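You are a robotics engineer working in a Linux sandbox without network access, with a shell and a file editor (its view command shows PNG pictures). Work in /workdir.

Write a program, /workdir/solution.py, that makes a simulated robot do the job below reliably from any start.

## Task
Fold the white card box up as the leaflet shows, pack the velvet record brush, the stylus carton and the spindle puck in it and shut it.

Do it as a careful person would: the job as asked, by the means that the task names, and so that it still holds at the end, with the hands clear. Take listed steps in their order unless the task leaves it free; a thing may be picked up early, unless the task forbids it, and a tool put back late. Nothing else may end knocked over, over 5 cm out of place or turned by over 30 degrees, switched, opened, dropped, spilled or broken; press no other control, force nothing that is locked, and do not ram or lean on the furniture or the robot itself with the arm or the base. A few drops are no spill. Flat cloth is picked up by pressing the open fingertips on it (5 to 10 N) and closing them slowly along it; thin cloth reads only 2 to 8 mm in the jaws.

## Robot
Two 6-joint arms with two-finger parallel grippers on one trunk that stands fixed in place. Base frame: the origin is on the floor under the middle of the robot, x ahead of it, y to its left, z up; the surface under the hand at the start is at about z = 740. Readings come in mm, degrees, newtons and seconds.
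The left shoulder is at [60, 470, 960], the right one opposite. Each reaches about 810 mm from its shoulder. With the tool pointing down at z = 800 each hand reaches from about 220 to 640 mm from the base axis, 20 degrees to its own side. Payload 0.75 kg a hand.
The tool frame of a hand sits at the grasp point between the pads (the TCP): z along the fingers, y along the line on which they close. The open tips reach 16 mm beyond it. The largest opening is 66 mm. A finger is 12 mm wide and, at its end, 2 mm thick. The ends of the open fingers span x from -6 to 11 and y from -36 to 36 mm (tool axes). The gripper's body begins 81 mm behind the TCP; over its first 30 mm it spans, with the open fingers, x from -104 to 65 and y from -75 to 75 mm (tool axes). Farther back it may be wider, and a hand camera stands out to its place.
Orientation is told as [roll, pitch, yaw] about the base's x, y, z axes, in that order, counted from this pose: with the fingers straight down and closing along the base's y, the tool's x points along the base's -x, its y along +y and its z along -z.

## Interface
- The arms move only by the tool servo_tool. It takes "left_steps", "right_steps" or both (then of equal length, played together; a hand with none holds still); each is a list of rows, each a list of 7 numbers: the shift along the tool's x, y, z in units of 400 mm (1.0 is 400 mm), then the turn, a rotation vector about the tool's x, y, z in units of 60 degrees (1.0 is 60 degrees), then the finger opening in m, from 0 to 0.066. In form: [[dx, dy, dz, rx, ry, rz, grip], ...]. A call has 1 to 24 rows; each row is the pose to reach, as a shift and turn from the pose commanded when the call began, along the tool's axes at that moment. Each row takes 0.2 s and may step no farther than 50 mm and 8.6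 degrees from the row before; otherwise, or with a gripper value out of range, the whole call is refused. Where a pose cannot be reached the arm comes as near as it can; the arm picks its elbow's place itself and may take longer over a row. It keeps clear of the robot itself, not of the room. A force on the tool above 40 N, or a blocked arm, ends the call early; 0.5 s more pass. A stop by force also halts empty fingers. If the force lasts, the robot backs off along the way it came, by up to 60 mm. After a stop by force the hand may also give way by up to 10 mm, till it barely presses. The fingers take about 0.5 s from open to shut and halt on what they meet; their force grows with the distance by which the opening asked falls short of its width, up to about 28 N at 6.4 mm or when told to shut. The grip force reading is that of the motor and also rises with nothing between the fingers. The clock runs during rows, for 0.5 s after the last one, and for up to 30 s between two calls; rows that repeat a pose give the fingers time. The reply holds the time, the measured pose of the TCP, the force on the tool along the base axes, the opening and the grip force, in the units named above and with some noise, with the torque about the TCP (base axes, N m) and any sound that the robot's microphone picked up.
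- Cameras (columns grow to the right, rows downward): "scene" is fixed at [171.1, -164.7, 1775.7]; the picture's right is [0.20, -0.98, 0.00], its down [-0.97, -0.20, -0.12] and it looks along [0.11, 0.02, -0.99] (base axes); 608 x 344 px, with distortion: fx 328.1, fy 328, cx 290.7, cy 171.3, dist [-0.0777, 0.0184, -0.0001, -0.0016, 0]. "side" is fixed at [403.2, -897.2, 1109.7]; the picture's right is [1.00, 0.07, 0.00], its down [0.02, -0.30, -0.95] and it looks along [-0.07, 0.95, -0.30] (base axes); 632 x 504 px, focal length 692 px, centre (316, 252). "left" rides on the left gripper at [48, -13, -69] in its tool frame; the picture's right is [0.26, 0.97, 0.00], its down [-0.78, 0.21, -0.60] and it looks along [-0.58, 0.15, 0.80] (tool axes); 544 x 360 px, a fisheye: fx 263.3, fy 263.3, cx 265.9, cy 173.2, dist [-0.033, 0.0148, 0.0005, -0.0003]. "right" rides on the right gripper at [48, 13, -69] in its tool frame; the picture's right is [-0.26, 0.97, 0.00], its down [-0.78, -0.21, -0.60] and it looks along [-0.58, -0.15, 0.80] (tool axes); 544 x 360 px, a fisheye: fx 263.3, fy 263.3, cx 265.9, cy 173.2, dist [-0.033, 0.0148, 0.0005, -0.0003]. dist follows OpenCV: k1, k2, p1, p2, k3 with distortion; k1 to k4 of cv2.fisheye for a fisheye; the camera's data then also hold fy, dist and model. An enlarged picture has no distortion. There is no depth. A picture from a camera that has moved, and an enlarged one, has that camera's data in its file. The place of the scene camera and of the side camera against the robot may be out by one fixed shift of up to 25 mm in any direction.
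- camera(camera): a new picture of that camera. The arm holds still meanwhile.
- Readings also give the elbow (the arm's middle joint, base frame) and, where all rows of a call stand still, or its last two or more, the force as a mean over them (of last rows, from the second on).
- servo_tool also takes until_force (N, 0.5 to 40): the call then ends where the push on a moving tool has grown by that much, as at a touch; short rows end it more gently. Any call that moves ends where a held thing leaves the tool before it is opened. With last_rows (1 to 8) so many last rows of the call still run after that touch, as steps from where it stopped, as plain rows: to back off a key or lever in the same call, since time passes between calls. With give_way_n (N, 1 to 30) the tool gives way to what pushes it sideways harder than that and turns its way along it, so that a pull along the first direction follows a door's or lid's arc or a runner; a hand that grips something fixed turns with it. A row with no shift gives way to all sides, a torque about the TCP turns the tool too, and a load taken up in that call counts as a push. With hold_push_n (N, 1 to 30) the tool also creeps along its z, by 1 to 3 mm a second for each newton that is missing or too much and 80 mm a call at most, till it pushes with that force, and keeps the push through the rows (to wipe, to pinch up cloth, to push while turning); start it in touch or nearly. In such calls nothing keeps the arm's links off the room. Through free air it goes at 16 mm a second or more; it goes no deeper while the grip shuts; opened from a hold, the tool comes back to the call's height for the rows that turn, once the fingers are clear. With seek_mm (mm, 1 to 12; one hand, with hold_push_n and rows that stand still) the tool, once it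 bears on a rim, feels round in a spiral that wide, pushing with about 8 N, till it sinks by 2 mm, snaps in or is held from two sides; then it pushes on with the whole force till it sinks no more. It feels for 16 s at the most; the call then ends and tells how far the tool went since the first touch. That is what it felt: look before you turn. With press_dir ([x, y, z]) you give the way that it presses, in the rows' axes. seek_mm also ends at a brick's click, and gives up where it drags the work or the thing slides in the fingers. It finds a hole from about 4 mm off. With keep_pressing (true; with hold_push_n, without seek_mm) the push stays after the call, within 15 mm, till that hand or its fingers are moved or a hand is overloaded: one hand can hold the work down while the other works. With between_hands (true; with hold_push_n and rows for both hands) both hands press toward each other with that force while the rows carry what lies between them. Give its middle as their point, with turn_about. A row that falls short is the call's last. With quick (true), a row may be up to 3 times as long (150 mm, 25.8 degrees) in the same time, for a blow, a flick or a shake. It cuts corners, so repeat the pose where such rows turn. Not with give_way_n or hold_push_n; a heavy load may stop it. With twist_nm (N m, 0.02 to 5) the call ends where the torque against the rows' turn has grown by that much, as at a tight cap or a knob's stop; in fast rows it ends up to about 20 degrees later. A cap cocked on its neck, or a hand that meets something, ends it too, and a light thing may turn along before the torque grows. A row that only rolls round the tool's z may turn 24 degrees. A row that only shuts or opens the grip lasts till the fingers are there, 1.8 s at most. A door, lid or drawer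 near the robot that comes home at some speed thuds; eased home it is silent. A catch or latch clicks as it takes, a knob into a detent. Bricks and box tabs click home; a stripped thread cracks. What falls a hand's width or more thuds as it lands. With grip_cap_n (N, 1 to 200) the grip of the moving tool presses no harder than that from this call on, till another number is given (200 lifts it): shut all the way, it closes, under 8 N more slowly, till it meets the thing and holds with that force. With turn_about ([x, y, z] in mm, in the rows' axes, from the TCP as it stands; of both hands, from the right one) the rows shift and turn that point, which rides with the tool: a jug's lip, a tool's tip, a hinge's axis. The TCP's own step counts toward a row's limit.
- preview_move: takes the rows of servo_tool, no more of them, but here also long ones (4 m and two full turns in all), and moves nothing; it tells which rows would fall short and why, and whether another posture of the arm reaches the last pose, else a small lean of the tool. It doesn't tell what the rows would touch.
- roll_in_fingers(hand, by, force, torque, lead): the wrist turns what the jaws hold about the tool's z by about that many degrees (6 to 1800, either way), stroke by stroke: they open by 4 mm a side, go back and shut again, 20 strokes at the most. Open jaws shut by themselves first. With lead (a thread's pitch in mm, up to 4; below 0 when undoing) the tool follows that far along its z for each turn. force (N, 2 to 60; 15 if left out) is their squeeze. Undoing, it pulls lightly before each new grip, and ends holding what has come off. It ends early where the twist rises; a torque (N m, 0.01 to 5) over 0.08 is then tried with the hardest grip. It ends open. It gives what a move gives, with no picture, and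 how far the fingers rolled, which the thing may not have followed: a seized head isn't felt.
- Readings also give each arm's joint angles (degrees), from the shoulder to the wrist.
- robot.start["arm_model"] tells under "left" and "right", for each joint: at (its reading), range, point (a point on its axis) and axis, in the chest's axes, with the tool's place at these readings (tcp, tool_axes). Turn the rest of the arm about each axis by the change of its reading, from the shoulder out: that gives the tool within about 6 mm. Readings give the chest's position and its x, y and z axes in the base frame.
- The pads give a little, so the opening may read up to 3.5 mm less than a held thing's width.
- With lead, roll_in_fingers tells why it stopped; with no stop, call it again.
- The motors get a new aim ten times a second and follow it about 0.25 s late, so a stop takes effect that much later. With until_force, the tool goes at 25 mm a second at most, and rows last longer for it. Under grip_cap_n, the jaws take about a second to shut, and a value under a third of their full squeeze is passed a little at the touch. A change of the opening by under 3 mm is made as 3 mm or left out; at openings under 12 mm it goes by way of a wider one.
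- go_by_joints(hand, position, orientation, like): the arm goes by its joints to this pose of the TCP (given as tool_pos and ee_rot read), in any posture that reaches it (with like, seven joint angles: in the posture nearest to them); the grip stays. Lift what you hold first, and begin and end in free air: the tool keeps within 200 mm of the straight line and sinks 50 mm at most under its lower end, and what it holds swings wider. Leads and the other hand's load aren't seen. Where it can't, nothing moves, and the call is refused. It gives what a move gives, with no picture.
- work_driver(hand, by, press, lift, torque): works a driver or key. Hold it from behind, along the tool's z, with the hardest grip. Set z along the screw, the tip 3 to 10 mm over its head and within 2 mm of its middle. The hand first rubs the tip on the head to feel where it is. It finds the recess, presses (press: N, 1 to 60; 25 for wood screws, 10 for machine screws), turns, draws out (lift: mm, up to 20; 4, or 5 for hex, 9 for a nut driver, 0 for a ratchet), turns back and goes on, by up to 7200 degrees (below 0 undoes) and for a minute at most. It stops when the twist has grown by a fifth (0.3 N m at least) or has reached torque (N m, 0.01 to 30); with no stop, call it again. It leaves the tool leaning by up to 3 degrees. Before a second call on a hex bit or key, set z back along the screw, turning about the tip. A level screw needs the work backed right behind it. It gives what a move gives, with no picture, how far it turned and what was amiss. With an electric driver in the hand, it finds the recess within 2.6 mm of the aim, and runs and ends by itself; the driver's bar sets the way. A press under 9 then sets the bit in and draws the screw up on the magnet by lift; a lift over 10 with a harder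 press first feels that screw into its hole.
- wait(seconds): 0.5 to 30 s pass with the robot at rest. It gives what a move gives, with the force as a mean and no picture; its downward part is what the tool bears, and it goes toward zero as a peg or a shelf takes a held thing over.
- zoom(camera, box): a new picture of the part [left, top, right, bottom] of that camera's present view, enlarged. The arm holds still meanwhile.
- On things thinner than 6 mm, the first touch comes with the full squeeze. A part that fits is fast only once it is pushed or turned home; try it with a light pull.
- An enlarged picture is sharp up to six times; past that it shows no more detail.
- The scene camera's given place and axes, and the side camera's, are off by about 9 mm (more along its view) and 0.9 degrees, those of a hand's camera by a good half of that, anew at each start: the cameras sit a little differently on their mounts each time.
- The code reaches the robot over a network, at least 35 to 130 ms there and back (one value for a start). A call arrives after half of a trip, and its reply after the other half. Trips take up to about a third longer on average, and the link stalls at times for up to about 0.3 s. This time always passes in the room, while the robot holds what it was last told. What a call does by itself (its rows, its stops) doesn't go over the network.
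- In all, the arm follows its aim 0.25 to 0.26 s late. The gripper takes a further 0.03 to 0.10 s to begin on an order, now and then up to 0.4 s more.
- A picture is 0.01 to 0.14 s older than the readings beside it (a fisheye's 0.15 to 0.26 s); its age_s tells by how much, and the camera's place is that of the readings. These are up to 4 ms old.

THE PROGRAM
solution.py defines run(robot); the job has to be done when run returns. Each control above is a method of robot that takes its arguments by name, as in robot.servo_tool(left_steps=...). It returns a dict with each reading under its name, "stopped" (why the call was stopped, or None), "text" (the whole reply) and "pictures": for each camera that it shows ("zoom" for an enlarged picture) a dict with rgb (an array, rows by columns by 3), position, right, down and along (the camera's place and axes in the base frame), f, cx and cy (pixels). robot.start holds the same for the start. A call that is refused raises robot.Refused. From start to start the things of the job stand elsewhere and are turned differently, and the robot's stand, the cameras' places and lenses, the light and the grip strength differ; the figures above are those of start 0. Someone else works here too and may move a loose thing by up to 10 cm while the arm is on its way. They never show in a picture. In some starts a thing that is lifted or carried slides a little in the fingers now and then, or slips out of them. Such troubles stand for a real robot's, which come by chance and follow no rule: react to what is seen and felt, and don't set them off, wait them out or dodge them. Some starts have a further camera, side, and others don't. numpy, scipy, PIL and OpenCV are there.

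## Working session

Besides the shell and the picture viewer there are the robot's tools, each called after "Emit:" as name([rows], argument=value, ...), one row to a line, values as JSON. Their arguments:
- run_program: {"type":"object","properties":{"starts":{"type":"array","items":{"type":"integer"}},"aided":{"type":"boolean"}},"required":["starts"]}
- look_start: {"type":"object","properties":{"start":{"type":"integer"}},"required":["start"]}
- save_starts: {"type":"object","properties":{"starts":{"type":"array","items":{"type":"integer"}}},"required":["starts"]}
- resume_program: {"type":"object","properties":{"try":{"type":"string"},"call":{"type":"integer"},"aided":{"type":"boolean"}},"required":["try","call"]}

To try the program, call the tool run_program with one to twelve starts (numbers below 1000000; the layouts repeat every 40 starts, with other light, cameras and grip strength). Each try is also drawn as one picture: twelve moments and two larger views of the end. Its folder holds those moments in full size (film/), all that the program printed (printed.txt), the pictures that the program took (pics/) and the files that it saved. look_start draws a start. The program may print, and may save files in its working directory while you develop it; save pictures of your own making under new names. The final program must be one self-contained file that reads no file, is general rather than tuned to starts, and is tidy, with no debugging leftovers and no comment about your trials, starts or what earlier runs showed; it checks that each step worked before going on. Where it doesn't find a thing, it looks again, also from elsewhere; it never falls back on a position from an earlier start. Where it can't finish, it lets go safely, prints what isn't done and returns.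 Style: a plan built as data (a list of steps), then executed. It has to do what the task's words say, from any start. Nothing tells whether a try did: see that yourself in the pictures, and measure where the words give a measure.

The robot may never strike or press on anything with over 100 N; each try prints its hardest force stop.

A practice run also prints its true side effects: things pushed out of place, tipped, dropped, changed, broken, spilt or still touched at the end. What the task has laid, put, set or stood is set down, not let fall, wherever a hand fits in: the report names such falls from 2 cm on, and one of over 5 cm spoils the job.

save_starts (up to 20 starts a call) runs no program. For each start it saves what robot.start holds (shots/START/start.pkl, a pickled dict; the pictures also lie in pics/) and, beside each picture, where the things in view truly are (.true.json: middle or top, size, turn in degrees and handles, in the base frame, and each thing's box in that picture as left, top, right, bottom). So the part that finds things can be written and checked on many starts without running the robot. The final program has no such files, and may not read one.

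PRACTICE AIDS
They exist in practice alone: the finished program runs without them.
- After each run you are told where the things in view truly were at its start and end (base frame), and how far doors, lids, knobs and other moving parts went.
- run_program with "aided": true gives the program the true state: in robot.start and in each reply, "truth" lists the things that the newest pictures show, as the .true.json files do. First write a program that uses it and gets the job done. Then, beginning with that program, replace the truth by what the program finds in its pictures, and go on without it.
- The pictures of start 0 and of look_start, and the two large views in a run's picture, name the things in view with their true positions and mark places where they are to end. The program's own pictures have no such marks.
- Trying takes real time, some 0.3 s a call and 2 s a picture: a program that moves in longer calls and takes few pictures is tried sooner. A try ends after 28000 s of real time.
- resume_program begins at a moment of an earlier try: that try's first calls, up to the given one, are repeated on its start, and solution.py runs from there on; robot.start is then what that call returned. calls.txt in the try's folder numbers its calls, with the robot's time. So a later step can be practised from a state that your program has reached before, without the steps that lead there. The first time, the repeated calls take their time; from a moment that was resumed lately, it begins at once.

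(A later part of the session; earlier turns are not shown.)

```bash
cd /workdir && cat src/a_*.py src/b_*.py src/c_*.py
```

```text
"""Folds the white card box, packs the brush, the carton and the puck into it and shuts it.

Lengths are in mm, angles in degrees and forces in newtons. The box frame has its origin on the table
under the middle of the box's floor, x toward the right side wall and y toward the lid.
"""
import re
from contextlib import suppress
from copy import deepcopy
from dataclasses import dataclass, replace
from functools import cached_property
from itertools import product

import cv2
import numpy as np
from scipy.linalg import block_diag
from scipy.spatial.transform import Rotation

HANDS = ("left", "right")
TABLE = 740.0
X, Y, Z = np.eye(3)


class Trouble(Exception):
    """A step that could not be done."""


# ---------------------------------------------------------------- geometry

def unit(v):
    v = np.asarray(v, float)
    return v / (np.linalg.norm(v, axis=-1, keepdims=True) + 1e-12)


def cosd(a):
    return np.cos(np.radians(a))


def sind(a):
    return np.sin(np.radians(a))


def wrap(a, period=360.0):
    return (a + period / 2) % period - period / 2


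def Rx(a):
    c, s = cosd(a), sind(a)
    return np.array([[1, 0, 0], [0, c, -s], [0, s, c]])


def Ry(a):
    c, s = cosd(a), sind(a)
    return np.array([[c, 0, s], [0, 1, 0], [-s, 0, c]])


def Rz(a):
    c, s = cosd(a), sind(a)
    return np.array([[c, -s, 0], [s, c, 0], [0, 0, 1]])


def turn(vector):
    """Rotation matrix of a rotation vector in degrees."""
    return cv2.Rodrigues(np.radians(np.asarray(vector, float)))[0]


def turn_of(R):
    """Rotation vector, in degrees, of a rotation matrix."""
    return np.degrees(Rotation.from_matrix(R).as_rotvec())


@dataclass
class Frame:
    origin: np.ndarray
    axes: np.ndarray

    def __call__(self, *point):
        """Base coordinates of a point, or of an array of points, given in this frame."""
        return np.asarray(point[0] if len(point) == 1 else point, float) @ self.axes.T + self.origin

    def local(self, point):
        return (np.asarray(point, float) - self.origin) @ self.axes

    def child(self, origin, axes):
        return Frame(self(origin), self.axes @ axes)


def on_table(x, y, yaw):
    return Frame(np.array([x, y, TABLE]), Rz(yaw))


# ---------------------------------------------------------------- the arms

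SHOULDER = {"left": np.array([60.0, 470, 960]), "right": np.array([60.0, -470, 960])}
JOINT_SIGN = {"left": np.array([-1.0, 1, 1, -1, 1, -1]), "right": np.ones(6)}
UPPER_ARM, FOREARM, WRIST, ELBOW_BEND = 305.9, 300.0, 199.7, 11.2
JOINT_RANGE = np.array([[-175, 175], [-104, 70], [2, 178], [-175, 175], [-105, 126], [-175, 175.0]])
STIFFNESS = np.array([2.6, 4, 6, 2.7, 2.4, 2])      # N m per degree
DOWN = np.diag([-1.0, 1, -1])                       # the tool at roll, pitch and yaw zero
FLANGE = Ry(90)
TIP = np.array([3.5, 0, 17])                        # middle of the fingers' ends, tool frame
TIP_HALF_WIDTH = 5.0
WIDE = 66.0
REACH = 598.0                                       # of the wrist from the shoulder
MOST_LEAN = 75.5                                    # of the upper arm
PLATE_FRONT, PLATE_BOTTOM, PLATE_TOP = 180.0, 783.0, 833.0      # the plate that carries the arms
HAND_BODY = np.array([(x, side * y, z) for side in (1, -1) for x, y, z in
                      [(20, 75, -81), (-20, 75, -81), (-104, 30, -81), (-125, 30, -130), (68, 30, -62)]], float)


def chain(hand, q):
    """Tool position, tool axes, and a point and the axis of each joint."""
    q = np.asarray(q, float) * JOINT_SIGN[hand]
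    shoulder = SHOULDER[hand]
    upper = Rz(q[0]) @ Ry(q[1] + ELBOW_BEND)
    elbow = shoulder + upper[:, 2] * UPPER_ARM
    fore = upper @ Ry(q[2] - ELBOW_BEND - 90)
    wrist = elbow + fore[:, 0] * FOREARM
    rolled = fore @ Rx(q[3])
    bent = rolled @ Ry(q[4])
    R = bent @ Rx(q[5]) @ FLANGE
    points = np.array([shoulder, shoulder, elbow, wrist, wrist, wrist])
    axes = np.array([Z, upper[:, 1], upper[:, 1], fore[:, 0], rolled[:, 1], bent[:, 0]])
    return wrist + R[:, 2] * WRIST, R, points, axes * JOINT_SIGN[hand][:, None]


def forward(hand, q):
    return Frame(*chain(hand, q)[:2])


def arm_lean(w):
    """How far the upper arm leans forward when the wrist lies at w from the shoulder."""
    d = np.linalg.norm(w, axis=-1)
    return np.degrees(np.arccos(w[..., 2] / d)
                      - np.arccos(np.minimum((UPPER_ARM ** 2 + d * d - FOREARM ** 2) / (2 * UPPER_ARM * d), 1)))


def inverse(hand, position, R, flipped=False):
    """Joint angles, elbow up, that bring the tool to this pose, or None."""
    w = position - R[:, 2] * WRIST - SHOULDER[hand]
    d = np.linalg.norm(w)
    if not 60 < d < UPPER_ARM + FOREARM - 1:
        return None
    waist, lean = np.degrees(np.arctan2(w[1], w[0])), arm_lean(w)
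    bend = 180 - np.degrees(np.arccos((UPPER_ARM ** 2 + FOREARM ** 2 - d * d) / (2 * UPPER_ARM * FOREARM)))
    M = (Rz(waist) @ Ry(lean + bend - 90)).T @ R @ FLANGE.T
    s = -1 if flipped else 1
    wrist = np.degrees([np.arctan2(s * M[1, 0], -s * M[2, 0]), s * np.arccos(np.clip(M[0, 0], -1, 1)),
                        np.arctan2(s * M[0, 1], s * M[0, 2])])
    return np.r_[waist, lean - ELBOW_BEND, bend + ELBOW_BEND, wrist] * JOINT_SIGN[hand]


def joint_torques(hand, q, point, force):
    """Torques (N m) with which the joints exert a force at a point."""
    _, _, points, axes = chain(hand, q)
    return np.cross(axes, point - points) @ force / 1000


def own_weight(hand, q):
    """Torques (N m) that the arm's weight puts on its joints."""
    _, R, points, axes = chain(hand, q)
    shoulder, elbow, wrist = points[1:4]
    torques = np.zeros(6)
    for at, mass, joints in (((shoulder + elbow) / 2, 0.8, 2), ((elbow + wrist) / 2, 0.7, 3),
                             (wrist + R[:, 2] * 80, 0.9, 6)):
        torques[:joints] -= 9.81e-3 * mass * np.cross(axes, at - points)[:joints, 2]
    return torques


class Slack:
    """How far each soft joint trails its command, by friction and by sag; learnt from free moves."""

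    def __init__(self):
        self.terms = np.array([[0.16, 0, 0, 0], [0.55, 0.095, -0.19, 0], [0.25, 0.08, -0.13, 0],
                               [0.2, 0.1, -0.3, 0], [0.26, 0.1, -0.35, 0], [0.18, 0, 0, 0]])
        spread = np.array([[0.04, 0, 0, 0.03], [0.1, 0.015, 0.02, 0.1], [0.07, 0.015, 0.08, 0.15],
                           [0.03, 0.05, 0.1, 0.03], [0.04, 0.05, 0.1, 0.04], [0.03, 0, 0, 0.02]])
        self.doubt = [np.diag(row ** 2) for row in spread]

    @staticmethod
    def causes(way, weight, load):
        return np.c_[way, way * abs(load), weight, np.ones(6)]

    def __call__(self, way, weight, load):
        return (self.terms * self.causes(way, weight, load)).sum(1)

    def learn(self, joints, way, weight, trail):
        causes = self.causes(way, weight, weight)
        for j in joints:
            gain = self.doubt[j] @ causes[j] / (causes[j] @ self.doubt[j] @ causes[j] + 0.2 ** 2)
            self.terms[j] += gain * np.clip(trail[j] - self.terms[j] @ causes[j], -0.8, 0.8)
            self.doubt[j] -= np.outer(gain, causes[j] @ self.doubt[j])


@dataclass
class Aim:
    """Where a hand is to be.

    point is where the end of one finger (finger: +1 or -1 along the tool's y) or the middle between
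    them (0) is to lie, corner which of its corners (+1 or -1 along the tool's x; 0: its middle).
    span is the distance between the fingers, grip the opening asked for, push the force to exert.
    """
    point: np.ndarray
    axes: np.ndarray
    span: float = 0.0
    finger: float = 0.0
    corner: float = 0.0
    grip: float = None
    push: tuple = (0.0, 0.0, 0.0)

    @property
    def offset(self):
        return TIP + [self.corner * TIP_HALF_WIDTH, self.finger * self.span / 2, 0]

    @property
    def tool(self):
        return Frame(self.point - self.axes @ self.offset, self.axes)

    @property
    def wrist(self):
        return self.tool(0, 0, -WRIST)

    @property
    def opening(self):
        return self.span if self.grip is None else self.grip

    @property
    def hull(self):
        """The outermost points of the hand."""
        tips = [TIP + [0, side * (self.span / 2 + 1.3), 0] for side in (1, -1)]
        return self.tool(np.vstack([tips, HAND_BODY]))

    def gap(self, points):
        """How far the nearest of some points lies outside the hand."""
        x, y, z = self.tool.local(points).T
        y, back = abs(y), TIP[2] - z
        fingers = [-back, back - 98, self.span / 2 - y, 0.9 * (y - self.span / 2 - 1.3 - 0.45 * back),
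                   x - np.minimum(8.5 + 0.31 * back, 28), np.maximum(-1.5 - 0.58 * back, -38) - x]
        rail = [98 - back, y - 75, abs(x) - 30]
        block = [98 - back, y - 45, x - 65, -125 - x]
        camera = [72 - back, y - 35, abs(x - 50) - 22]
        return min(np.max(part, axis=0).min(initial=999) for part in (fingers, rail, block, camera))

    def moved(self, shift, **changes):
        return replace(self, point=self.point + shift, **changes)

    def seen_as(self, other):
        """The same pose, told by the point of the hand that the other aim uses."""
        same = replace(self, finger=other.finger, corner=other.corner)
        return replace(same, point=self.tool(same.offset))

    def toward(self, other, t):
        start = self.seen_as(other)

        def mix(a, b):
            return np.asarray(a) * (1 - t) + np.asarray(b) * t

        return replace(other, point=mix(start.point, other.point), span=mix(self.span, other.span),
                       axes=self.axes @ turn(turn_of(self.axes.T @ other.axes) * t),
                       grip=mix(self.opening, other.opening), push=mix(self.push, other.push))


class Arm:
    """One arm: its readings, its calibration and what it was last told."""

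    def __init__(self, hand, reply):
        self.hand = hand
        self.offsets = np.zeros(6)      # true joint angles less the readings
        self.mount = np.zeros(6)        # shift and turn of the hand's camera from its nominal place
        self.slack = Slack()
        self.bias = np.zeros(6)         # what the slack misses at this place
        self.way = np.zeros(6)          # the way each joint last moved
        self.lead = np.zeros(6)         # how far the command runs ahead to exert a push
        self.adrift = True              # whether the commanded pose is known only roughly
        self.read(reply)
        self.aim, self.goal, self.sent = self.now(), self.q, self.q

    def read(self, reply):
        hand = self.hand
        coarse = np.array(reply[hand + "_joint angles"], float)[[0, 1, 3, 4, 5, 6]]
        R = Rotation.from_euler("xyz", reply[hand + "_ee_rot"], degrees=True).as_matrix() @ DOWN
        fine = inverse(hand, np.array(reply[hand + "_tool_pos"], float), R, coarse[4] < 0)
        self.q = coarse if fine is None or abs(fine - coarse).max() > 2 else fine
        self.force = np.array(reply[hand + "_wrist_force"], float)
        self.opening = reply[hand + "_opening"]
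        self.squeeze = reply[hand + "_finger_force"]

    def halted(self):
        """Take it that the robot has told the arm to stay where it is."""
        weight = own_weight(self.hand, self.q)
        self.sent, self.adrift = self.q + 0.7 * self.slack(np.zeros(6), weight, weight), True

    def rebase(self):
        """Take the measured pose as the aim."""
        self.goal = self.q.copy()
        self.lead, self.way, self.bias = np.zeros((3, 6))
        self.aim = replace(self.now(), grip=self.aim.opening)

    @property
    def tool(self):
        return forward(self.hand, self.q + self.offsets)

    def now(self, like=None):
        """The measured pose as an aim."""
        aim = Aim(self.tool(TIP), self.tool.axes, self.opening)
        return aim if like is None else aim.seen_as(like)

    def solve(self, aim):
        """Joint readings at which the hand is at the aim, or None."""
        q = inverse(self.hand, aim.tool.origin, aim.axes)
        if q is None:
            return None
        q = q - self.offsets
        return q if ((q > JOINT_RANGE[:, 0] + 4) & (q < JOINT_RANGE[:, 1] - 4)).all() else None

    def command(self, q, aim):
        """Joint angles to ask for so that the soft joints come to rest at q and exert the aim's push."""
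        effort = joint_torques(self.hand, q + self.offsets, aim.point, np.asarray(aim.push))
        lead, weight = effort / STIFFNESS, own_weight(self.hand, q)
        self.way = np.clip(self.way + (q + lead - self.goal - self.lead) / 0.12, -1, 1)
        self.goal, self.lead, self.aim = q, lead, aim
        return q + lead + self.slack(self.way, weight, weight - effort) - self.bias

    def adopt(self):
        """Take the place where the hand has come to rest as its aim, and leave the command as it is."""
        self.aim = replace(self.now(self.aim), span=self.aim.span, grip=self.aim.grip, push=self.aim.push)
        self.bias += self.q - self.goal
        self.goal = self.q.copy()

    def line(self, aims, step, swing, start=None):
        """Straight stretches through the aims, as (joint angles, aim) for each row."""
        path, last = [], start or self.aim
        for aim in aims:
            n = max(np.linalg.norm(aim.point - last.seen_as(aim).point) / step,
                    np.linalg.norm(turn_of(last.axes.T @ aim.axes)) / swing,
                    np.linalg.norm(np.subtract(aim.push, last.push)) / 6, abs(aim.span - last.span) / 14, 1)
            n = int(np.ceil(n - 1e-6))
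            path += [last.toward(aim, i / n) for i in range(1, n)] + [aim]
            last = aim
        path = [(self.solve(aim), aim) for aim in path]
        if any(q is None for q, _ in path):
            raise Trouble(f"the {self.hand} hand does not reach {aims[-1].point.round()}")
        return path

    def sweep(self, start, aim):
        """Like line(), but straight in the joints' angles."""
        first, last = self.solve(start), self.solve(aim)
        if first is None or last is None:
            raise Trouble(f"the {self.hand} hand does not reach {aim.point.round()}")
        n = int(np.ceil(max(abs(last - first) @ [1 / 4.5, 1 / 4.5, 1 / 7.5, 1 / 14, 1 / 14, 1 / 14], 1)))
        return [(first + (last - first) * i / n, aim) for i in range(1, n + 1)]

    def lifted(self, aim, height):
        """The aim raised to at least this height, and drawn in as far as the arm's reach asks."""
        aim = aim.moved(Z * max(height - aim.point[2], 0), push=np.zeros(3))
        wrist = aim.wrist - SHOULDER[self.hand]
        return aim.moved(-unit(wrist) * max(np.linalg.norm(wrist) - REACH - 2, 0))

    def rows(self, path):
        """Commanded joint angles and openings for a path, in steps that a row may take."""
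        out, last = [], self.sent
        for q, aim in path:
            q = self.command(q, aim)
            a, b = forward(self.hand, last), forward(self.hand, q)
            n = int(max(np.linalg.norm(b.origin - a.origin) / 42,
                        np.linalg.norm(turn_of(a.axes.T @ b.axes)) / 7.5)) + 1
            out += [(last + (q - last) * i / n, aim.opening) for i in range(1, n + 1)]
            last = q
        return out

    def steps(self, rows):
        """Rows as servo_tool takes them: shifts and turns from the pose last commanded."""
        start, steps = forward(self.hand, self.sent), []
        for self.sent, opening in rows:
            tool = forward(self.hand, self.sent)
            steps.append([*start.local(tool.origin) / 400, *turn_of(start.axes.T @ tool.axes) / 60,
                          np.clip(opening, 0, WIDE) / 1000])
        return np.array(steps).tolist()


class Arms:
    """Moves the two arms along aims."""

    def __init__(self, robot):
        self.robot = robot
        self.arm = {hand: Arm(hand, robot.start) for hand in HANDS}
        self.heard = ""

    def __getitem__(self, hand):
        return self.arm[hand]

    def take(self, reply):
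        self.heard += str(reply.get("heard", ""))
        for arm in self.arm.values():
            arm.read(reply)

    def wait(self, seconds):
        self.take(self.robot.wait(seconds=seconds))

    def anchor(self, hand):
        """Command an absolute pose close by, from which the relative rows can be reckoned."""
        arm = self.arm[hand]
        tool = forward(hand, arm.q)
        position = tool.origin + 4 * unit(SHOULDER[hand] - tool.origin)
        angles = Rotation.from_matrix(tool.axes @ DOWN).as_euler("xyz", degrees=True)
        self.take(self.robot.go_by_joints(hand=hand, position=position.tolist(), orientation=angles.tolist()))
        arm.rebase()
        arm.sent = inverse(hand, position, tool.axes, arm.q[4] < 0)
        arm.adrift = False

    def play(self, paths, rest=1, carrying=False, **options):
        """Run the hands' paths, stretched to the same length, and rest for some rows at their ends.

        The robot halts both hands when card slips from between the fingers; unless they carry something, they go on.
        """
        count = max(map(len, paths.values()))
        rows = {hand: self.arm[hand].rows([path[i * len(path) // count] for i in range(count)] + path[-1:] * rest)
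                for hand, path in paths.items()}
        count, first, halts = max(map(len, rows.values())), 0, 0
        while first < count:
            last = min(first + 24, count)
            steps = {hand + "_steps": self.arm[hand].steps([own[min(i, len(own) - 1)] for i in range(first, last)])
                     for hand, own in rows.items()}
            reply = self.robot.servo_tool(**steps, **options)
            self.take(reply)
            fault = reply["stopped"] or next((key for key in reply if "out of reach" in key), None)
            if not fault:
                first, options = last, {}
                continue
            slip = re.search(r"row (\d+).*left the tool", fault)
            halts += 1
            for hand, arm in self.arm.items():
                if any(arm.aim.push):
                    rows.setdefault(hand, [(arm.sent, arm.aim.opening)])
                arm.halted()
            if carrying or not slip or halts > 3:
                for arm in self.arm.values():
                    arm.rebase()
                raise Trouble(fault)
            first, options = max(first + int(slip[1]) - 2, 0), {}

    def move(self, hand, *aims, step=25.0, swing=6.0, **options):
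        self.play({hand: self.arm[hand].line(aims, step, swing)}, **options)

    def move_both(self, aims, step, **options):
        """Straight moves of the hands, each through its own aims, that begin and end together."""
        self.play({hand: self.arm[hand].line(own, step, 3.0) for hand, own in aims.items()}, **options)

    def stay(self, hand, rows=2, **options):
        arm = self.arm[hand]
        self.play({hand: [(arm.goal, arm.aim)]}, rows - 1, **options)

    def fly(self, hand, path):
        """A long move through free air, from which the joints' slack is learnt."""
        arm = self.arm[hand]
        arm.bias[:] = 0
        before = path[-2][0] if len(path) > 1 else arm.goal
        self.play({hand: path}, 2)
        if not arm.adrift:
            moving = np.flatnonzero(abs(arm.goal - before) > 0.12)
            arm.slack.learn(moving, arm.way, own_weight(hand, arm.q), arm.sent - arm.q)

    def settle(self, hand):
        """Nudge the joints if the hand has come to rest well off its aim."""
        arm = self.arm[hand]
        for _ in range(2):
            if np.linalg.norm((arm.tool(TIP) - arm.aim.tool(TIP)) * [1, 1, 0.7]) < 2.5:
                return
            error = arm.goal - arm.q
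            off = abs(error) > [0.06, 0.06, 0.08, 0.15, 0.15, 0.3]
            arm.bias -= np.where(off, error, 0) * np.where(np.sign(error) != np.sign(arm.way), 0.5, 0.8)
            arm.way = np.where(off, np.sign(error), arm.way)
            self.stay(hand)


# ---------------------------------------------------------------- the box

CARD = 3.0
WALL_TOP = 56.3                                     # height of the rolled front wall


@dataclass
class Panel:
    """A panel of the flat blank: its parent, the middle of its crease, the way it points from there."""
    parent: str
    crease: tuple
    heading: float
    outline: list

    @cached_property
    def flat(self):
        """Frame of the crease on the flat blank: x across the panel, y along the crease, z to the inside."""
        return Frame(np.array([*self.crease, CARD / 2]), Rz(self.heading))

    @cached_property
    def corners(self):
        return self.flat.local([(x, y, CARD / 2) for x, y in self.outline])

    @cached_property
    def length(self):
        return self.corners[:, 0].max()


def mirrored(outline, sx=-1, sy=1):
    return [(sx * x, sy * y) for x, y in outline][::sx * sy]


def both_halves(outline):
    return outline + mirrored(outline)


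SIDE = [(86.6, -79.1), (140, -79.1), (140, 79.1), (86.6, 79.1)]
EAR = [(89.8, 78.2), (137.8, 78.2), (137.8, 119), (127.7, 138.6), (89.8, 138.6)]
TAB = [(32, -196.5), (62.5, -196.5), (65, -193.4), (29.5, -193.4)]
WING = [(82, 141.5), (92, 143.5), (101, 150), (109, 159), (118, 173.5), (127.3, 191), (127.3, 264.3), (82, 281.4)]
PANELS = {
    "floor": Panel(None, (0, 0), 0, both_halves([(86.6, -81.6), (86.6, 81.6)])),
    "right side": Panel("floor", (86.6, 0), 0, SIDE),
    "left side": Panel("floor", (-86.6, 0), 180, mirrored(SIDE)),
    "right back ear": Panel("right side", (113.8, 78.2), 90, EAR),
    "left back ear": Panel("left side", (-113.8, 78.2), 90, mirrored(EAR)),
    "right front ear": Panel("right side", (113.8, -78.2), -90, mirrored(EAR, 1, -1)),
    "left front ear": Panel("left side", (-113.8, -78.2), -90, mirrored(EAR, -1, -1)),
    "front wall": Panel("floor", (0, -81.6), -90, both_halves([(88, -134.8), (88, -81.6)])),
    "wall top": Panel("front wall", (0, -134.8), -90, both_halves([(84.2, -141.4), (84.2, -134.8)])),
    "inner wall": Panel("wall top", (0, -141.4), -90, both_halves([(81.2, -193.4), (84, -141.4)])),
    "right tab": Panel("inner wall", (47, -193.4), -90, TAB),
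    "left tab": Panel("inner wall", (-47, -193.4), -90, mirrored(TAB)),
    "back wall": Panel("floor", (0, 81.6), 90, both_halves([(87, 81.6), (87, 134.6)])),
    "lid": Panel("back wall", (0, 134.6), 90, both_halves([(82.3, 134.6), (82.3, 288.8)])),
    "right wing": Panel("lid", (82, 228), 0, WING),
    "left wing": Panel("lid", (-82, 228), 180, mirrored(WING)),
    "flap": Panel("lid", (0, 288.8), 90, both_halves([(77.3, 288.8), (65.8, 333.4)])),
}
CREASES = [name for name, panel in PANELS.items() if panel.parent and not name.endswith("tab")]


def carried_by(*names):
    """These panels and all that hang on them."""
    found = []
    for name, panel in PANELS.items():
        if name in names or panel.parent in found:
            found.append(name)
    return found


class Solid:
    """A panel as a convex slab with white faces and dark cut edges, and points along its rims."""

    def __init__(self, name):
        panel = PANELS[name]
        creases = [other.flat for other in PANELS.values() if other.parent == name] + [panel.flat] * bool(panel.parent)
        normals, limits, white, rims = [Z, -Z], [CARD / 2] * 2, [True] * 2, []
        for a, b in zip(panel.corners, np.roll(panel.corners, -1, 0)):
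            along, length = unit(b - a), np.linalg.norm(b - a)
            folded = any(abs(crease.local(panel.flat((a + b) / 2))[0]) < 1.2 for crease in creases)
            normals.append(np.cross(along, Z))
            limits.append(normals[-1] @ a)
            white.append(folded)
            for s in np.linspace(3, length - 3, int(length / 6) * (length > 8)):
                rims += [[*(a + along * s + Z * z), *along, 0.9 if folded else 0.4] for z in (CARD / 2, -CARD / 2)]
        self.normals, self.limits, self.white, self.rims = map(np.array, (normals, limits, white, rims))

    def strike(self, origin, rays):
        """How far each ray goes before it meets the slab, and whether it meets white card there."""
        slope = rays @ self.normals.T
        far = (self.limits - self.normals @ origin) / np.where(slope == 0, 1e-12, slope)
        entry = np.where(slope < 0, far, -np.inf)
        meets = (entry.max(1) < np.where(slope >= 0, far, np.inf).min(1)) & (entry.max(1) > 0)
        return np.where(meets, entry.max(1), np.inf), self.white[entry.argmax(1)]


SOLIDS = {name: Solid(name) for name in PANELS}


class Box:
    """The box at a place (x, y, yaw) with its creases folded by the given angles."""

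    def __init__(self, place=(0, 0, 0), angle=()):
        self.place = np.array(place, float)
        self.angle = {**dict.fromkeys(PANELS, 0.0), **dict(angle)}
        self.frame = on_table(*place)
        self.panels = {}

    def folded(self, angle):
        return Box(self.place, {**self.angle, **angle})

    def moved(self, place):
        return Box(place, self.angle)

    def crease(self, name):
        """Frame of a panel's crease, with x where the panel would lie if it were not folded."""
        panel = PANELS[name]
        if not panel.parent:
            return self.frame.child(panel.flat.origin, panel.flat.axes)
        parent = PANELS[panel.parent].flat
        return self.panel(panel.parent).child(parent.local(panel.flat.origin), parent.axes.T @ panel.flat.axes)

    def panel(self, name):
        if name not in self.panels:
            self.panels[name] = self.crease(name).child(np.zeros(3), Ry(-self.angle[name]))
        return self.panels[name]

    def corners(self):
        return np.vstack([self.panel(name)(panel.corners) for name, panel in PANELS.items()])

    def rims(self):
        return np.vstack([self.panel(name)(solid.rims[::2, :3]) for name, solid in SOLIDS.items()])

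    def strike(self, origin, rays):
        """How far each ray goes before it meets the box, and whether it meets white card there."""
        nearest, white = np.full(len(rays), np.inf), np.zeros(len(rays), bool)
        for name, solid in SOLIDS.items():
            far, pale = solid.strike(self.panel(name).local(origin), rays @ self.panel(name).axes)
            white = np.where(far < nearest, pale, white)
            nearest = np.minimum(far, nearest)
        return nearest, white
```

```bash
cd /workdir && cat src/d_*.py src/e_*.py
```

```text
# ---------------------------------------------------------------- pictures

def sample(image, pixels, outside=np.nan):
    """Values of an image at an array of pixel positions."""
    flat = np.asarray(pixels, np.float32).reshape(-1, 2)
    rows = np.resize(flat, (len(flat) // 1024 + 1, 1024, 2))
    values = cv2.remap(image, rows, None, cv2.INTER_LINEAR, borderValue=(outside,) * 4)
    return values.reshape(-1, *image.shape[2:])[:len(flat)].reshape(*pixels.shape[:-1], *image.shape[2:])


def blurred(image, sigma):
    return cv2.GaussianBlur(image, (0, 0), sigma)


def disc(size):
    return cv2.getStructuringElement(cv2.MORPH_ELLIPSE, (size, size))


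class View:
    """A picture with its camera; q are the joint readings of the arm that carries the camera, if one does."""

    def __init__(self, camera, picture, q=None):
        self.camera, self.lens, self.q = camera, picture, q
        axes = np.array([picture[key] for key in ("right", "down", "along")], float).T
        self.told = Frame(np.array(picture["position"], float), Rotation.from_matrix(axes).as_matrix())
        self.frame = self.told
        self.rgb = picture["rgb"].astype(np.float32)
        pale = blurred(np.maximum(1.5 * self.rgb[..., 2] - 0.5 * self.rgb[..., 0], 0), 0.6)
        white = np.percentile(pale, 98)
        self.pale = pale / white
        dark = (blurred(self.rgb.max(2), 1) < 0.27 * white).astype(np.uint8)
        self.hidden = cv2.dilate(cv2.morphologyEx(dark, cv2.MORPH_OPEN, disc(9)), disc(7)).astype(np.float32)
        self.slopes = {}

    def pixels(self, points):
        """Where points of the base frame lie in the picture."""
        lens, local = self.lens, self.frame.local(points)
        across, depth = local[..., :2], local[..., 2:]
        radius = np.linalg.norm(across, axis=-1, keepdims=True) + 1e-9
        off_axis = np.arctan2(radius, depth)
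        if lens.get("model") == "fisheye":
            flat = across / radius * off_axis * np.polyval([*lens["dist"][::-1], 1], off_axis ** 2)
        else:
            flat = across / np.maximum(depth, 1)
            if lens.get("model"):
                k1, k2, p1, p2, k3 = lens["dist"]
                r2 = (flat ** 2).sum(-1, keepdims=True)
                flat = flat * (np.polyval([k3, k2, k1, 1], r2) + 2 * flat @ [[p2], [p1]]) + r2 * [p2, p1]
        pixels = flat * [lens["f"], lens.get("fy", lens["f"])] + [lens["cx"], lens["cy"]]
        return np.where(off_axis < 1.15, pixels, -1e3)

    def shows(self, pixels):
        """Whether the picture shows anything but the black gripper at these pixels."""
        return sample(self.hidden, pixels, 1.0) < 0.1

    def sees(self, points):
        """Whether points are hidden neither by the gripper nor by the robot's plate."""
        rise = self.frame.origin - points
        passes = [points[..., 0] + rise[..., 0] * np.clip((z - points[..., 2]) / rise[..., 2], 0, 1)
                  for z in (PLATE_BOTTOM, PLATE_TOP)]
        return self.shows(self.pixels(points)) & (np.minimum(*passes) > PLATE_FRONT + 6)

    def past_fingers(self, points):
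        """Whether the lines of sight to all these points pass the open fingers of the camera's own hand."""
        if self.q is None:
            return True
        tool, rays = forward(self.camera, self.q), unit(points - self.frame.origin) @ self.frame.axes @ self.told.axes.T
        sight = self.told.origin + np.vstack([rays * far for far in range(45, 110, 6)])
        return Aim(tool(TIP), tool.axes, WIDE).gap(sight) > 0

    def agreement(self, pixels, normals, sigma):
        """How well the picture darkens along the normals at these pixels, from -1 to 1."""
        if sigma not in self.slopes:
            smooth = blurred(np.sqrt(self.pale), sigma)
            slope = -np.dstack(np.gradient(smooth)[::-1]) * sigma
            slope /= np.linalg.norm(slope, axis=2, keepdims=True) + 0.04
            self.slopes[sigma] = (slope * (blurred(self.hidden, sigma / 2) < 0.3)[..., None]).astype(np.float32)
        along = (sample(self.slopes[sigma], pixels, 0.0) * normals).sum(-1)
        return along * abs(along)

    def nearest_edges(self, pixels, normals, window):
        """How far along each normal the nearest clear step from white to dark lies, and whether one does."""
        steps = np.arange(-window - 2, window + 2.1, 0.5)
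        line = pixels[:, None] + normals[:, None] * steps[:, None]
        aside = normals[:, None, ::-1] * [1.7, -1.7]
        profile = sum(sample(self.pale, line + aside * k) for k in (-1, 0, 1)) / 3
        drop = np.nan_to_num(profile[:, :-4] - profile[:, 4:])
        steps, rows = steps[2:-2], np.arange(len(pixels))
        best = (drop * np.exp(-0.4 * (steps / window) ** 2))[:, 1:-1].argmax(1) + 1
        for _ in range(2):
            best = np.clip(best + np.argmax([drop[rows, best + k] for k in (-1, 0, 1)], 0) - 1, 1, len(steps) - 2)
        before, peak, after = (drop[rows, best + k] for k in (-1, 0, 1))
        offset = steps[best] + 0.25 * np.clip((before - after) / np.minimum(before - 2 * peak + after, -1e-4), -1, 1)
        found = (peak >= np.maximum(before, after)) & (peak > 0.03 + 0.12 * np.nan_to_num(profile[rows, best]))
        return offset, found & self.shows(pixels + normals * offset[:, None])


class Rims:
    """Points on the rims of some panels that a view should show as steps from white to dark."""

    def __init__(self, view, box, names=PANELS):
        panel = np.concatenate([[name] * len(SOLIDS[name].rims) for name in names])
        points = np.vstack([box.panel(name)(SOLIDS[name].rims[:, :3]) for name in names])
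        along = np.vstack([SOLIDS[name].rims[:, 3:6] @ box.panel(name).axes.T for name in names])
        doubt = np.concatenate([SOLIDS[name].rims[:, 6] for name in names])
        eye = view.frame.origin
        rays, far = unit(points - eye), np.linalg.norm(points - eye, axis=1)
        aside = unit(np.cross(rays, along))
        keep = np.flatnonzero(view.sees(points) & (abs((rays * along).sum(1)) < 0.95))
        fan = rays[keep] + aside[keep] * np.array([0, -2.2, -0.9, 0.9, 2.2])[:, None, None] / view.lens["f"]
        meets, white = (a.reshape(5, -1) for a in box.strike(eye, fan.reshape(-1, 3)))
        way = 1.0 * (white[1] & white[2] & ~white[3]) - (white[4] & white[3] & ~white[2])
        clear = (way != 0) & (meets[0] > far[keep] - 2)
        keep, way = keep[clear], way[clear]
        self.panel, self.points, self.doubt = panel[keep], points[keep], doubt[keep]
        self.pixels = view.pixels(self.points)
        normals = unit(view.pixels(self.points + along[keep]) - self.pixels)[:, ::-1] * [1, -1]
        darker = view.pixels(self.points + aside[keep] * way[:, None]) - self.pixels
        self.normals = normals * np.sign((normals * darker).sum(1, keepdims=True))


def screws(axes, points):
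    """Motions, as (shift of the origin, turn), of turns by one degree about axes through points."""
    axes = np.radians(np.atleast_2d(axes))
    return np.c_[np.cross(points, axes), axes]


def slides(axes):
    return np.c_[axes, np.zeros_like(axes)]


class Tracker:
    """One Kalman filter for the errors of the joints and cameras, the place of the box and its folds."""

    SLOT = {"left": np.arange(12), "right": np.arange(12, 24), "scene": np.arange(24, 30),
            "place": np.arange(30, 33), **{name: np.array([33 + i]) for i, name in enumerate(CREASES)}}
    JITTER = np.array([0.4, 0.4, 0.4, 0.12, 0.12, 0.12])    # what the calibration leaves in each picture

    def __init__(self):
        arm = [1.2, 1.2, 1.5, 2.2, 2.2, 2.2, 3, 3, 3, 0.45, 0.45, 0.45]
        self.state = np.zeros(33 + len(CREASES))
        self.doubt = np.diag(np.r_[arm, arm, [16] * 3, [0.8] * 3, 300, 300, 90, [0.2] * len(CREASES)] ** 2)

    @property
    def box(self):
        return Box(self.state[self.SLOT["place"]], {name: self.state[self.SLOT[name][0]] for name in CREASES})

    def offsets(self, hand):
        return self.state[self.SLOT[hand][:6]]

    def spread(self, name):
        return np.sqrt(self.doubt.diagonal()[self.SLOT[name]])

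    def expect(self, name, value, spread):
        """Forget what was known of the place or of a crease, and expect this instead."""
        slot = self.SLOT[name]
        self.state[slot] = value
        self.doubt[slot, :] = self.doubt[:, slot] = 0
        self.doubt[slot, slot] = np.square(spread)

    def loosen(self, name, spread):
        self.doubt[self.SLOT[name], self.SLOT[name]] += np.square(spread)

    def touch(self, hand, q, offset, height):
        """Learn from a point of the tool that bears on a surface of known height."""
        position, axes, pivots, pivot_axes = chain(hand, q + self.offsets(hand))
        point, slope = position + axes @ offset, np.zeros(len(self.state))
        slope[self.SLOT[hand][:6]] = np.radians(np.cross(pivot_axes, point - pivots))[:, 2]
        gain = self.doubt @ slope / (slope @ self.doubt @ slope + 0.7 ** 2)
        self.state += gain * (height - point[2])
        self.doubt -= np.outer(gain, slope @ self.doubt)

    def aim_view(self, view, jitter=0.0):
        """Give the view its corrected camera. Returns how each of its errors would move that camera."""
        errors = self.state[self.SLOT[view.camera]]
        camera, axes, joints = view.told, np.eye(3), np.zeros((0, 6))
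        if view.camera in HANDS:
            read = forward(view.camera, view.q)
            position, axes, pivots, pivot_axes = chain(view.camera, view.q + errors[:6])
            camera = Frame(position, axes).child(read.local(camera.origin), read.axes.T @ camera.axes)
            joints = screws(pivot_axes, pivots)
        mount = errors[-6:] + jitter
        view.frame = Frame(camera.origin + axes @ mount[:3], turn(axes @ mount[3:]) @ camera.axes)
        return np.vstack([joints, slides(axes.T), screws(axes.T, view.frame.origin)])

    def hunt(self, views, reach, swing, step, names=PANELS):
        """Look for the box within a reach and a swing of its place, and expect it where it fits best."""
        box = self.box
        shifts = np.arange(-(reach // step), reach // step + 1) * step
        shifts = np.array(list(product(shifts, shifts, [0])), float)
        yaws = np.arange(-(swing // (step / 3)), swing // (step / 3) + 1) * step / 3
        score = np.zeros((len(yaws), len(shifts)))
        for view in views:
            self.aim_view(view)
            for i, yaw in enumerate(yaws):
                rims = Rims(view, box.moved(box.place + [0, 0, yaw]), names)
                if len(rims.points):
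                    scale = view.lens["f"] / np.median(np.linalg.norm(rims.points - view.frame.origin, axis=1))
                    few = slice(None, None, 2)
                    score[i] += view.agreement(view.pixels(rims.points[few] + shifts[:, None]), rims.normals[few],
                                               round(max(0.55 * step * scale, 1.2), 1)).sum(1)
        i, j = np.unravel_index(score.argmax(), score.shape)
        self.expect("place", box.place + [*shifts[j, :2], yaws[i]], [step + 2, step + 2, step / 3 + 1])

    def scan(self, views, ranges):
        """Try the angles of some creases together over their ranges, and expect those that fit best."""
        box, names = self.box, carried_by(*ranges)
        for view in views:
            self.aim_view(view)

        def score(angles):
            rims = [Rims(view, box.folded(dict(zip(ranges, angles))), names) for view in views]
            return sum((view.agreement(rim.pixels, rim.normals, 1.5) - 0.12).sum() for view, rim in zip(views, rims))

        step = 2.0 if len(ranges) == 1 else 3.0
        best = max(product(*(np.arange(low, high + 1, step) for low, high in ranges.values())), key=score)
        for name, angle in zip(ranges, best):
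            self.expect(name, angle, 4.0)

    def fit(self, views, windows=(7, 4, 3, 3)):
        """Fit the model to the edges in the views. Returns the rim points in view and which of them fit."""
        n, count = len(self.state), len(views)
        prior = np.r_[self.state, np.zeros(6 * count)]
        known = block_diag(np.linalg.inv(self.doubt), np.diag(np.tile(self.JITTER ** -2, count)))
        state = prior.copy()
        for window in windows:
            box, parts = self.box, []
            for k, view in enumerate(views):
                own = n + 6 * k + np.arange(6)
                motions = self.aim_view(view, state[own])
                rims = Rims(view, box)
                offset, found = view.nearest_edges(rims.pixels, rims.normals, window)
                pull = np.stack([((view.pixels(rims.points + axis) - rims.pixels) * rims.normals).sum(1)
                                 for axis in np.eye(3)], 1)
                wrench = np.c_[pull, np.cross(rims.points, pull)]
                slope = np.zeros((len(offset), len(state)))
                slope[:, self.SLOT[view.camera]] = -wrench @ motions.T
                slope[:, own] = -wrench @ motions[-6:].T
                slope[:, self.SLOT["place"]] = wrench @ np.vstack([slides([X, Y]), screws(Z, box.frame.origin)]).T
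                for name in CREASES:
                    crease, moves = box.crease(name), np.isin(rims.panel, carried_by(name))
                    slope[:, self.SLOT[name]] = wrench @ screws(-crease.axes[:, 1], crease.origin).T * moves[:, None]
                noise = np.hypot(0.4, rims.doubt * np.linalg.norm(pull, axis=1))
                parts.append((slope, offset, noise, found, rims.panel))
            slope, offset, noise, found, panel = map(np.concatenate, zip(*parts))
            change, scale = np.zeros(len(state)), np.maximum(1.5 * noise, window / 3.5)
            for k in range(5):
                misfit = offset - slope @ change
                weight = found / (1 + (misfit / scale / (1 if k else 3)) ** 2) ** 2 / (1.6 * scale) ** 2
                total = known + slope.T @ (slope * weight[:, None])
                change = np.linalg.solve(total, slope.T @ (weight * offset) - known @ (state - prior))
            state += change
            self.state = state[:n].copy()
        self.doubt = np.linalg.inv(total)[:n, :n]
        return panel, found & (abs(misfit) < 2.5 * noise)


# ---------------------------------------------------------------- the table and the things on it

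class Chart:
    """A view redrawn from above for one level: rows run along x, columns along y."""

    def __init__(self, view, low, high, level, cell):
        self.low, self.cell = np.array(low, float), cell
        x, y = np.mgrid[low[0]:high[0]:cell, low[1]:high[1]:cell]
        self.points = np.dstack([x, y, np.full_like(x, TABLE + level, float)])
        pixels = view.pixels(self.points)
        self.rgb = sample(view.rgb, pixels, 0.0)
        self.pale = sample(view.pale, pixels, 0.0)
        self.seen = np.isfinite(sample(view.pale, pixels))

    def disc(self, size):
        return disc(int(size / self.cell) | 1)

    def value(self, image, points, outside):
        return sample(image, ((points[..., :2] - self.low) / self.cell)[..., ::-1], outside)


def gold_lettering(chart):
    red, green, blue = cv2.split(chart.rgb)
    ground = cv2.morphologyEx(chart.rgb, cv2.MORPH_OPEN, chart.disc(15))
    return (green > ground[..., 1] + 28) & (ground[..., 0] > 1.2 * ground[..., 2]) & (green > 1.08 * blue)


def green_card(chart):
    red, green, blue = cv2.split(chart.rgb)
    return (green > 1.1 * red + 4) & (green > 1.1 * blue + 4)


def red_plastic(chart):
    red, green, blue = cv2.split(chart.rgb)
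    return (red - 2 * green + blue > 0.28 * red + 10) & (red > 1.25 * blue)


@dataclass(eq=False)
class Item:
    """A thing to be packed. It is known by a coloured mark of some length and width at some height."""
    name: str
    size: tuple
    mark: callable
    mark_size: tuple
    squeeze: float
    berth: tuple                    # its place (x, y, yaw) in the box
    place: np.ndarray = None        # its place on the table
    level: float = 0.0              # of what it stands on

    @property
    def round(self):
        return self.size[0] == self.size[1]

    def outline(self, place=None, room=(0, 0)):
        """Points round its foot, with some room added along and across it."""
        half = np.array(self.size[:2]) / 2 + room
        ring = unit(np.c_[cosd(np.arange(0, 360, 15)), sind(np.arange(0, 360, 15))])
        ring = ring if self.round and max(room) <= 0 else ring / abs(ring).max(1, keepdims=True)
        return on_table(*(self.place if place is None else place))(np.c_[ring * half, np.zeros(len(ring))])

    def find(self, view, room, middle, reach, lift=0.0):
        """Its place (x, y, yaw) as the view shows it on the table within a reach of some middle, or None."""
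        length, width, height = self.mark_size
        chart = Chart(view, np.subtract(middle[:2], reach), np.add(middle[:2], reach), height + lift, 1.0)
        chart.rgb = blurred(chart.rgb, 0.8)
        mask = self.mark(chart) & (room.edge_gap(chart.points) > -15) & (room.leaflet_gap(chart.points) > 0)
        mask = cv2.morphologyEx(mask.astype(np.uint8), cv2.MORPH_CLOSE, chart.disc(7))
        best, least = None, 1.0
        for contour in cv2.findContours(mask, cv2.RETR_EXTERNAL, cv2.CHAIN_APPROX_NONE)[0]:
            spot, sides, angle = cv2.minAreaRect(contour[..., ::-1])
            misfit = np.hypot((max(sides) - length) / 17, (min(sides) - width) / 15)
            filled = cv2.contourArea(cv2.convexHull(contour)) / (sides[0] * sides[1] + 1)
            place = np.r_[chart.low + spot, 0 if self.round else wrap(angle + 90 * (sides[1] > sides[0]), 180)]
            if misfit < least and filled > 0.6 and view.past_fingers(self.outline(place, (-4, -4)) + Z * (height + lift)):
                best, least = place, misfit
        return best


def make_items():
    return [Item("velvet record brush", (90, 30, 20), gold_lettering, (62, 8, 20), 10, (0, 22, 0)),
            Item("stylus carton", (52, 38, 18), green_card, (54, 40, 9), 6, (-30, -32, 90)),
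            Item("spindle puck", (38, 38, 17), red_plastic, (40, 39, 9), 10, (30, -32, 90))]


class Room:
    """The table's near and right edges and the leaflet that stands on it, as a view from above shows them."""

    LEAFLET_LEAN = 0.5              # how far the leaflet falls back for each mm of height

    def __init__(self, view, box):
        chart = self.chart = Chart(view, (150, -600), (900, 650), 0, 3.0)
        x, y = chart.points[:, 0, 0], chart.points[0, :, 1]
        rays = unit(chart.points - view.frame.origin).reshape(-1, 3)
        blank = np.isfinite(box.strike(view.frame.origin, rays)[0]).reshape(chart.seen.shape)
        free = cv2.erode((chart.seen & ~blank).astype(np.uint8), chart.disc(22)) > 0
        tone = blurred(np.log(chart.rgb + 10), 1.0)

        def edge(axis, along, start, band):
            """The first long straight line across the table from a start on down an axis."""
            change = np.ma.array(abs(np.gradient(tone, axis=axis)).max(2), mask=~(free & band))
            lines = np.ma.median(change, axis=1 - axis).filled(0) > 0.022
            return along[lines & (along < start)].max(initial=along[0])

        self.right = edge(1, y, min(box.place[1] - 250, -150), (abs(x - 470) < 130)[:, None])
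        self.near = edge(0, x, 400, ((y > self.right + 20) & (y < 400))[None, :])
        table = np.median(chart.pale[(abs(x - 470) < 130)[:, None] & (y > self.right) & (y < 0) & free])
        paper = (chart.pale > (table + 0.75) / 2) & free & (x > 440)[:, None] & (y > self.right + 30)
        paper = cv2.morphologyEx(paper.astype(np.uint8), cv2.MORPH_CLOSE, chart.disc(15))
        paper = cv2.morphologyEx(paper, cv2.MORPH_OPEN, chart.disc(45))
        for contour in cv2.findContours(paper, cv2.RETR_EXTERNAL, cv2.CHAIN_APPROX_SIMPLE)[0]:
            ahead = contour[:, 0, 1] < contour[:, 0, 1].min() + 170 / chart.cell
            cv2.fillConvexPoly(paper, cv2.convexHull(contour[ahead]), 1)
        paper = np.maximum.accumulate(paper, axis=0)
        outside, inside = (cv2.distanceTransform(mask, cv2.DIST_L2, 5) for mask in (1 - paper, paper))
        self.gap = np.minimum(outside - inside, 300) * chart.cell

    def leaflet_gap(self, points):
        """How far points lie from the leaflet."""
        return self.chart.value(self.gap, points - (points[..., 2:] - TABLE) * self.LEAFLET_LEAN * X, 300.0)

    def edge_gap(self, points):
        """How far points lie inside the table's edges."""
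        return np.minimum(points[..., 0] - self.near, points[..., 1] - self.right)
```

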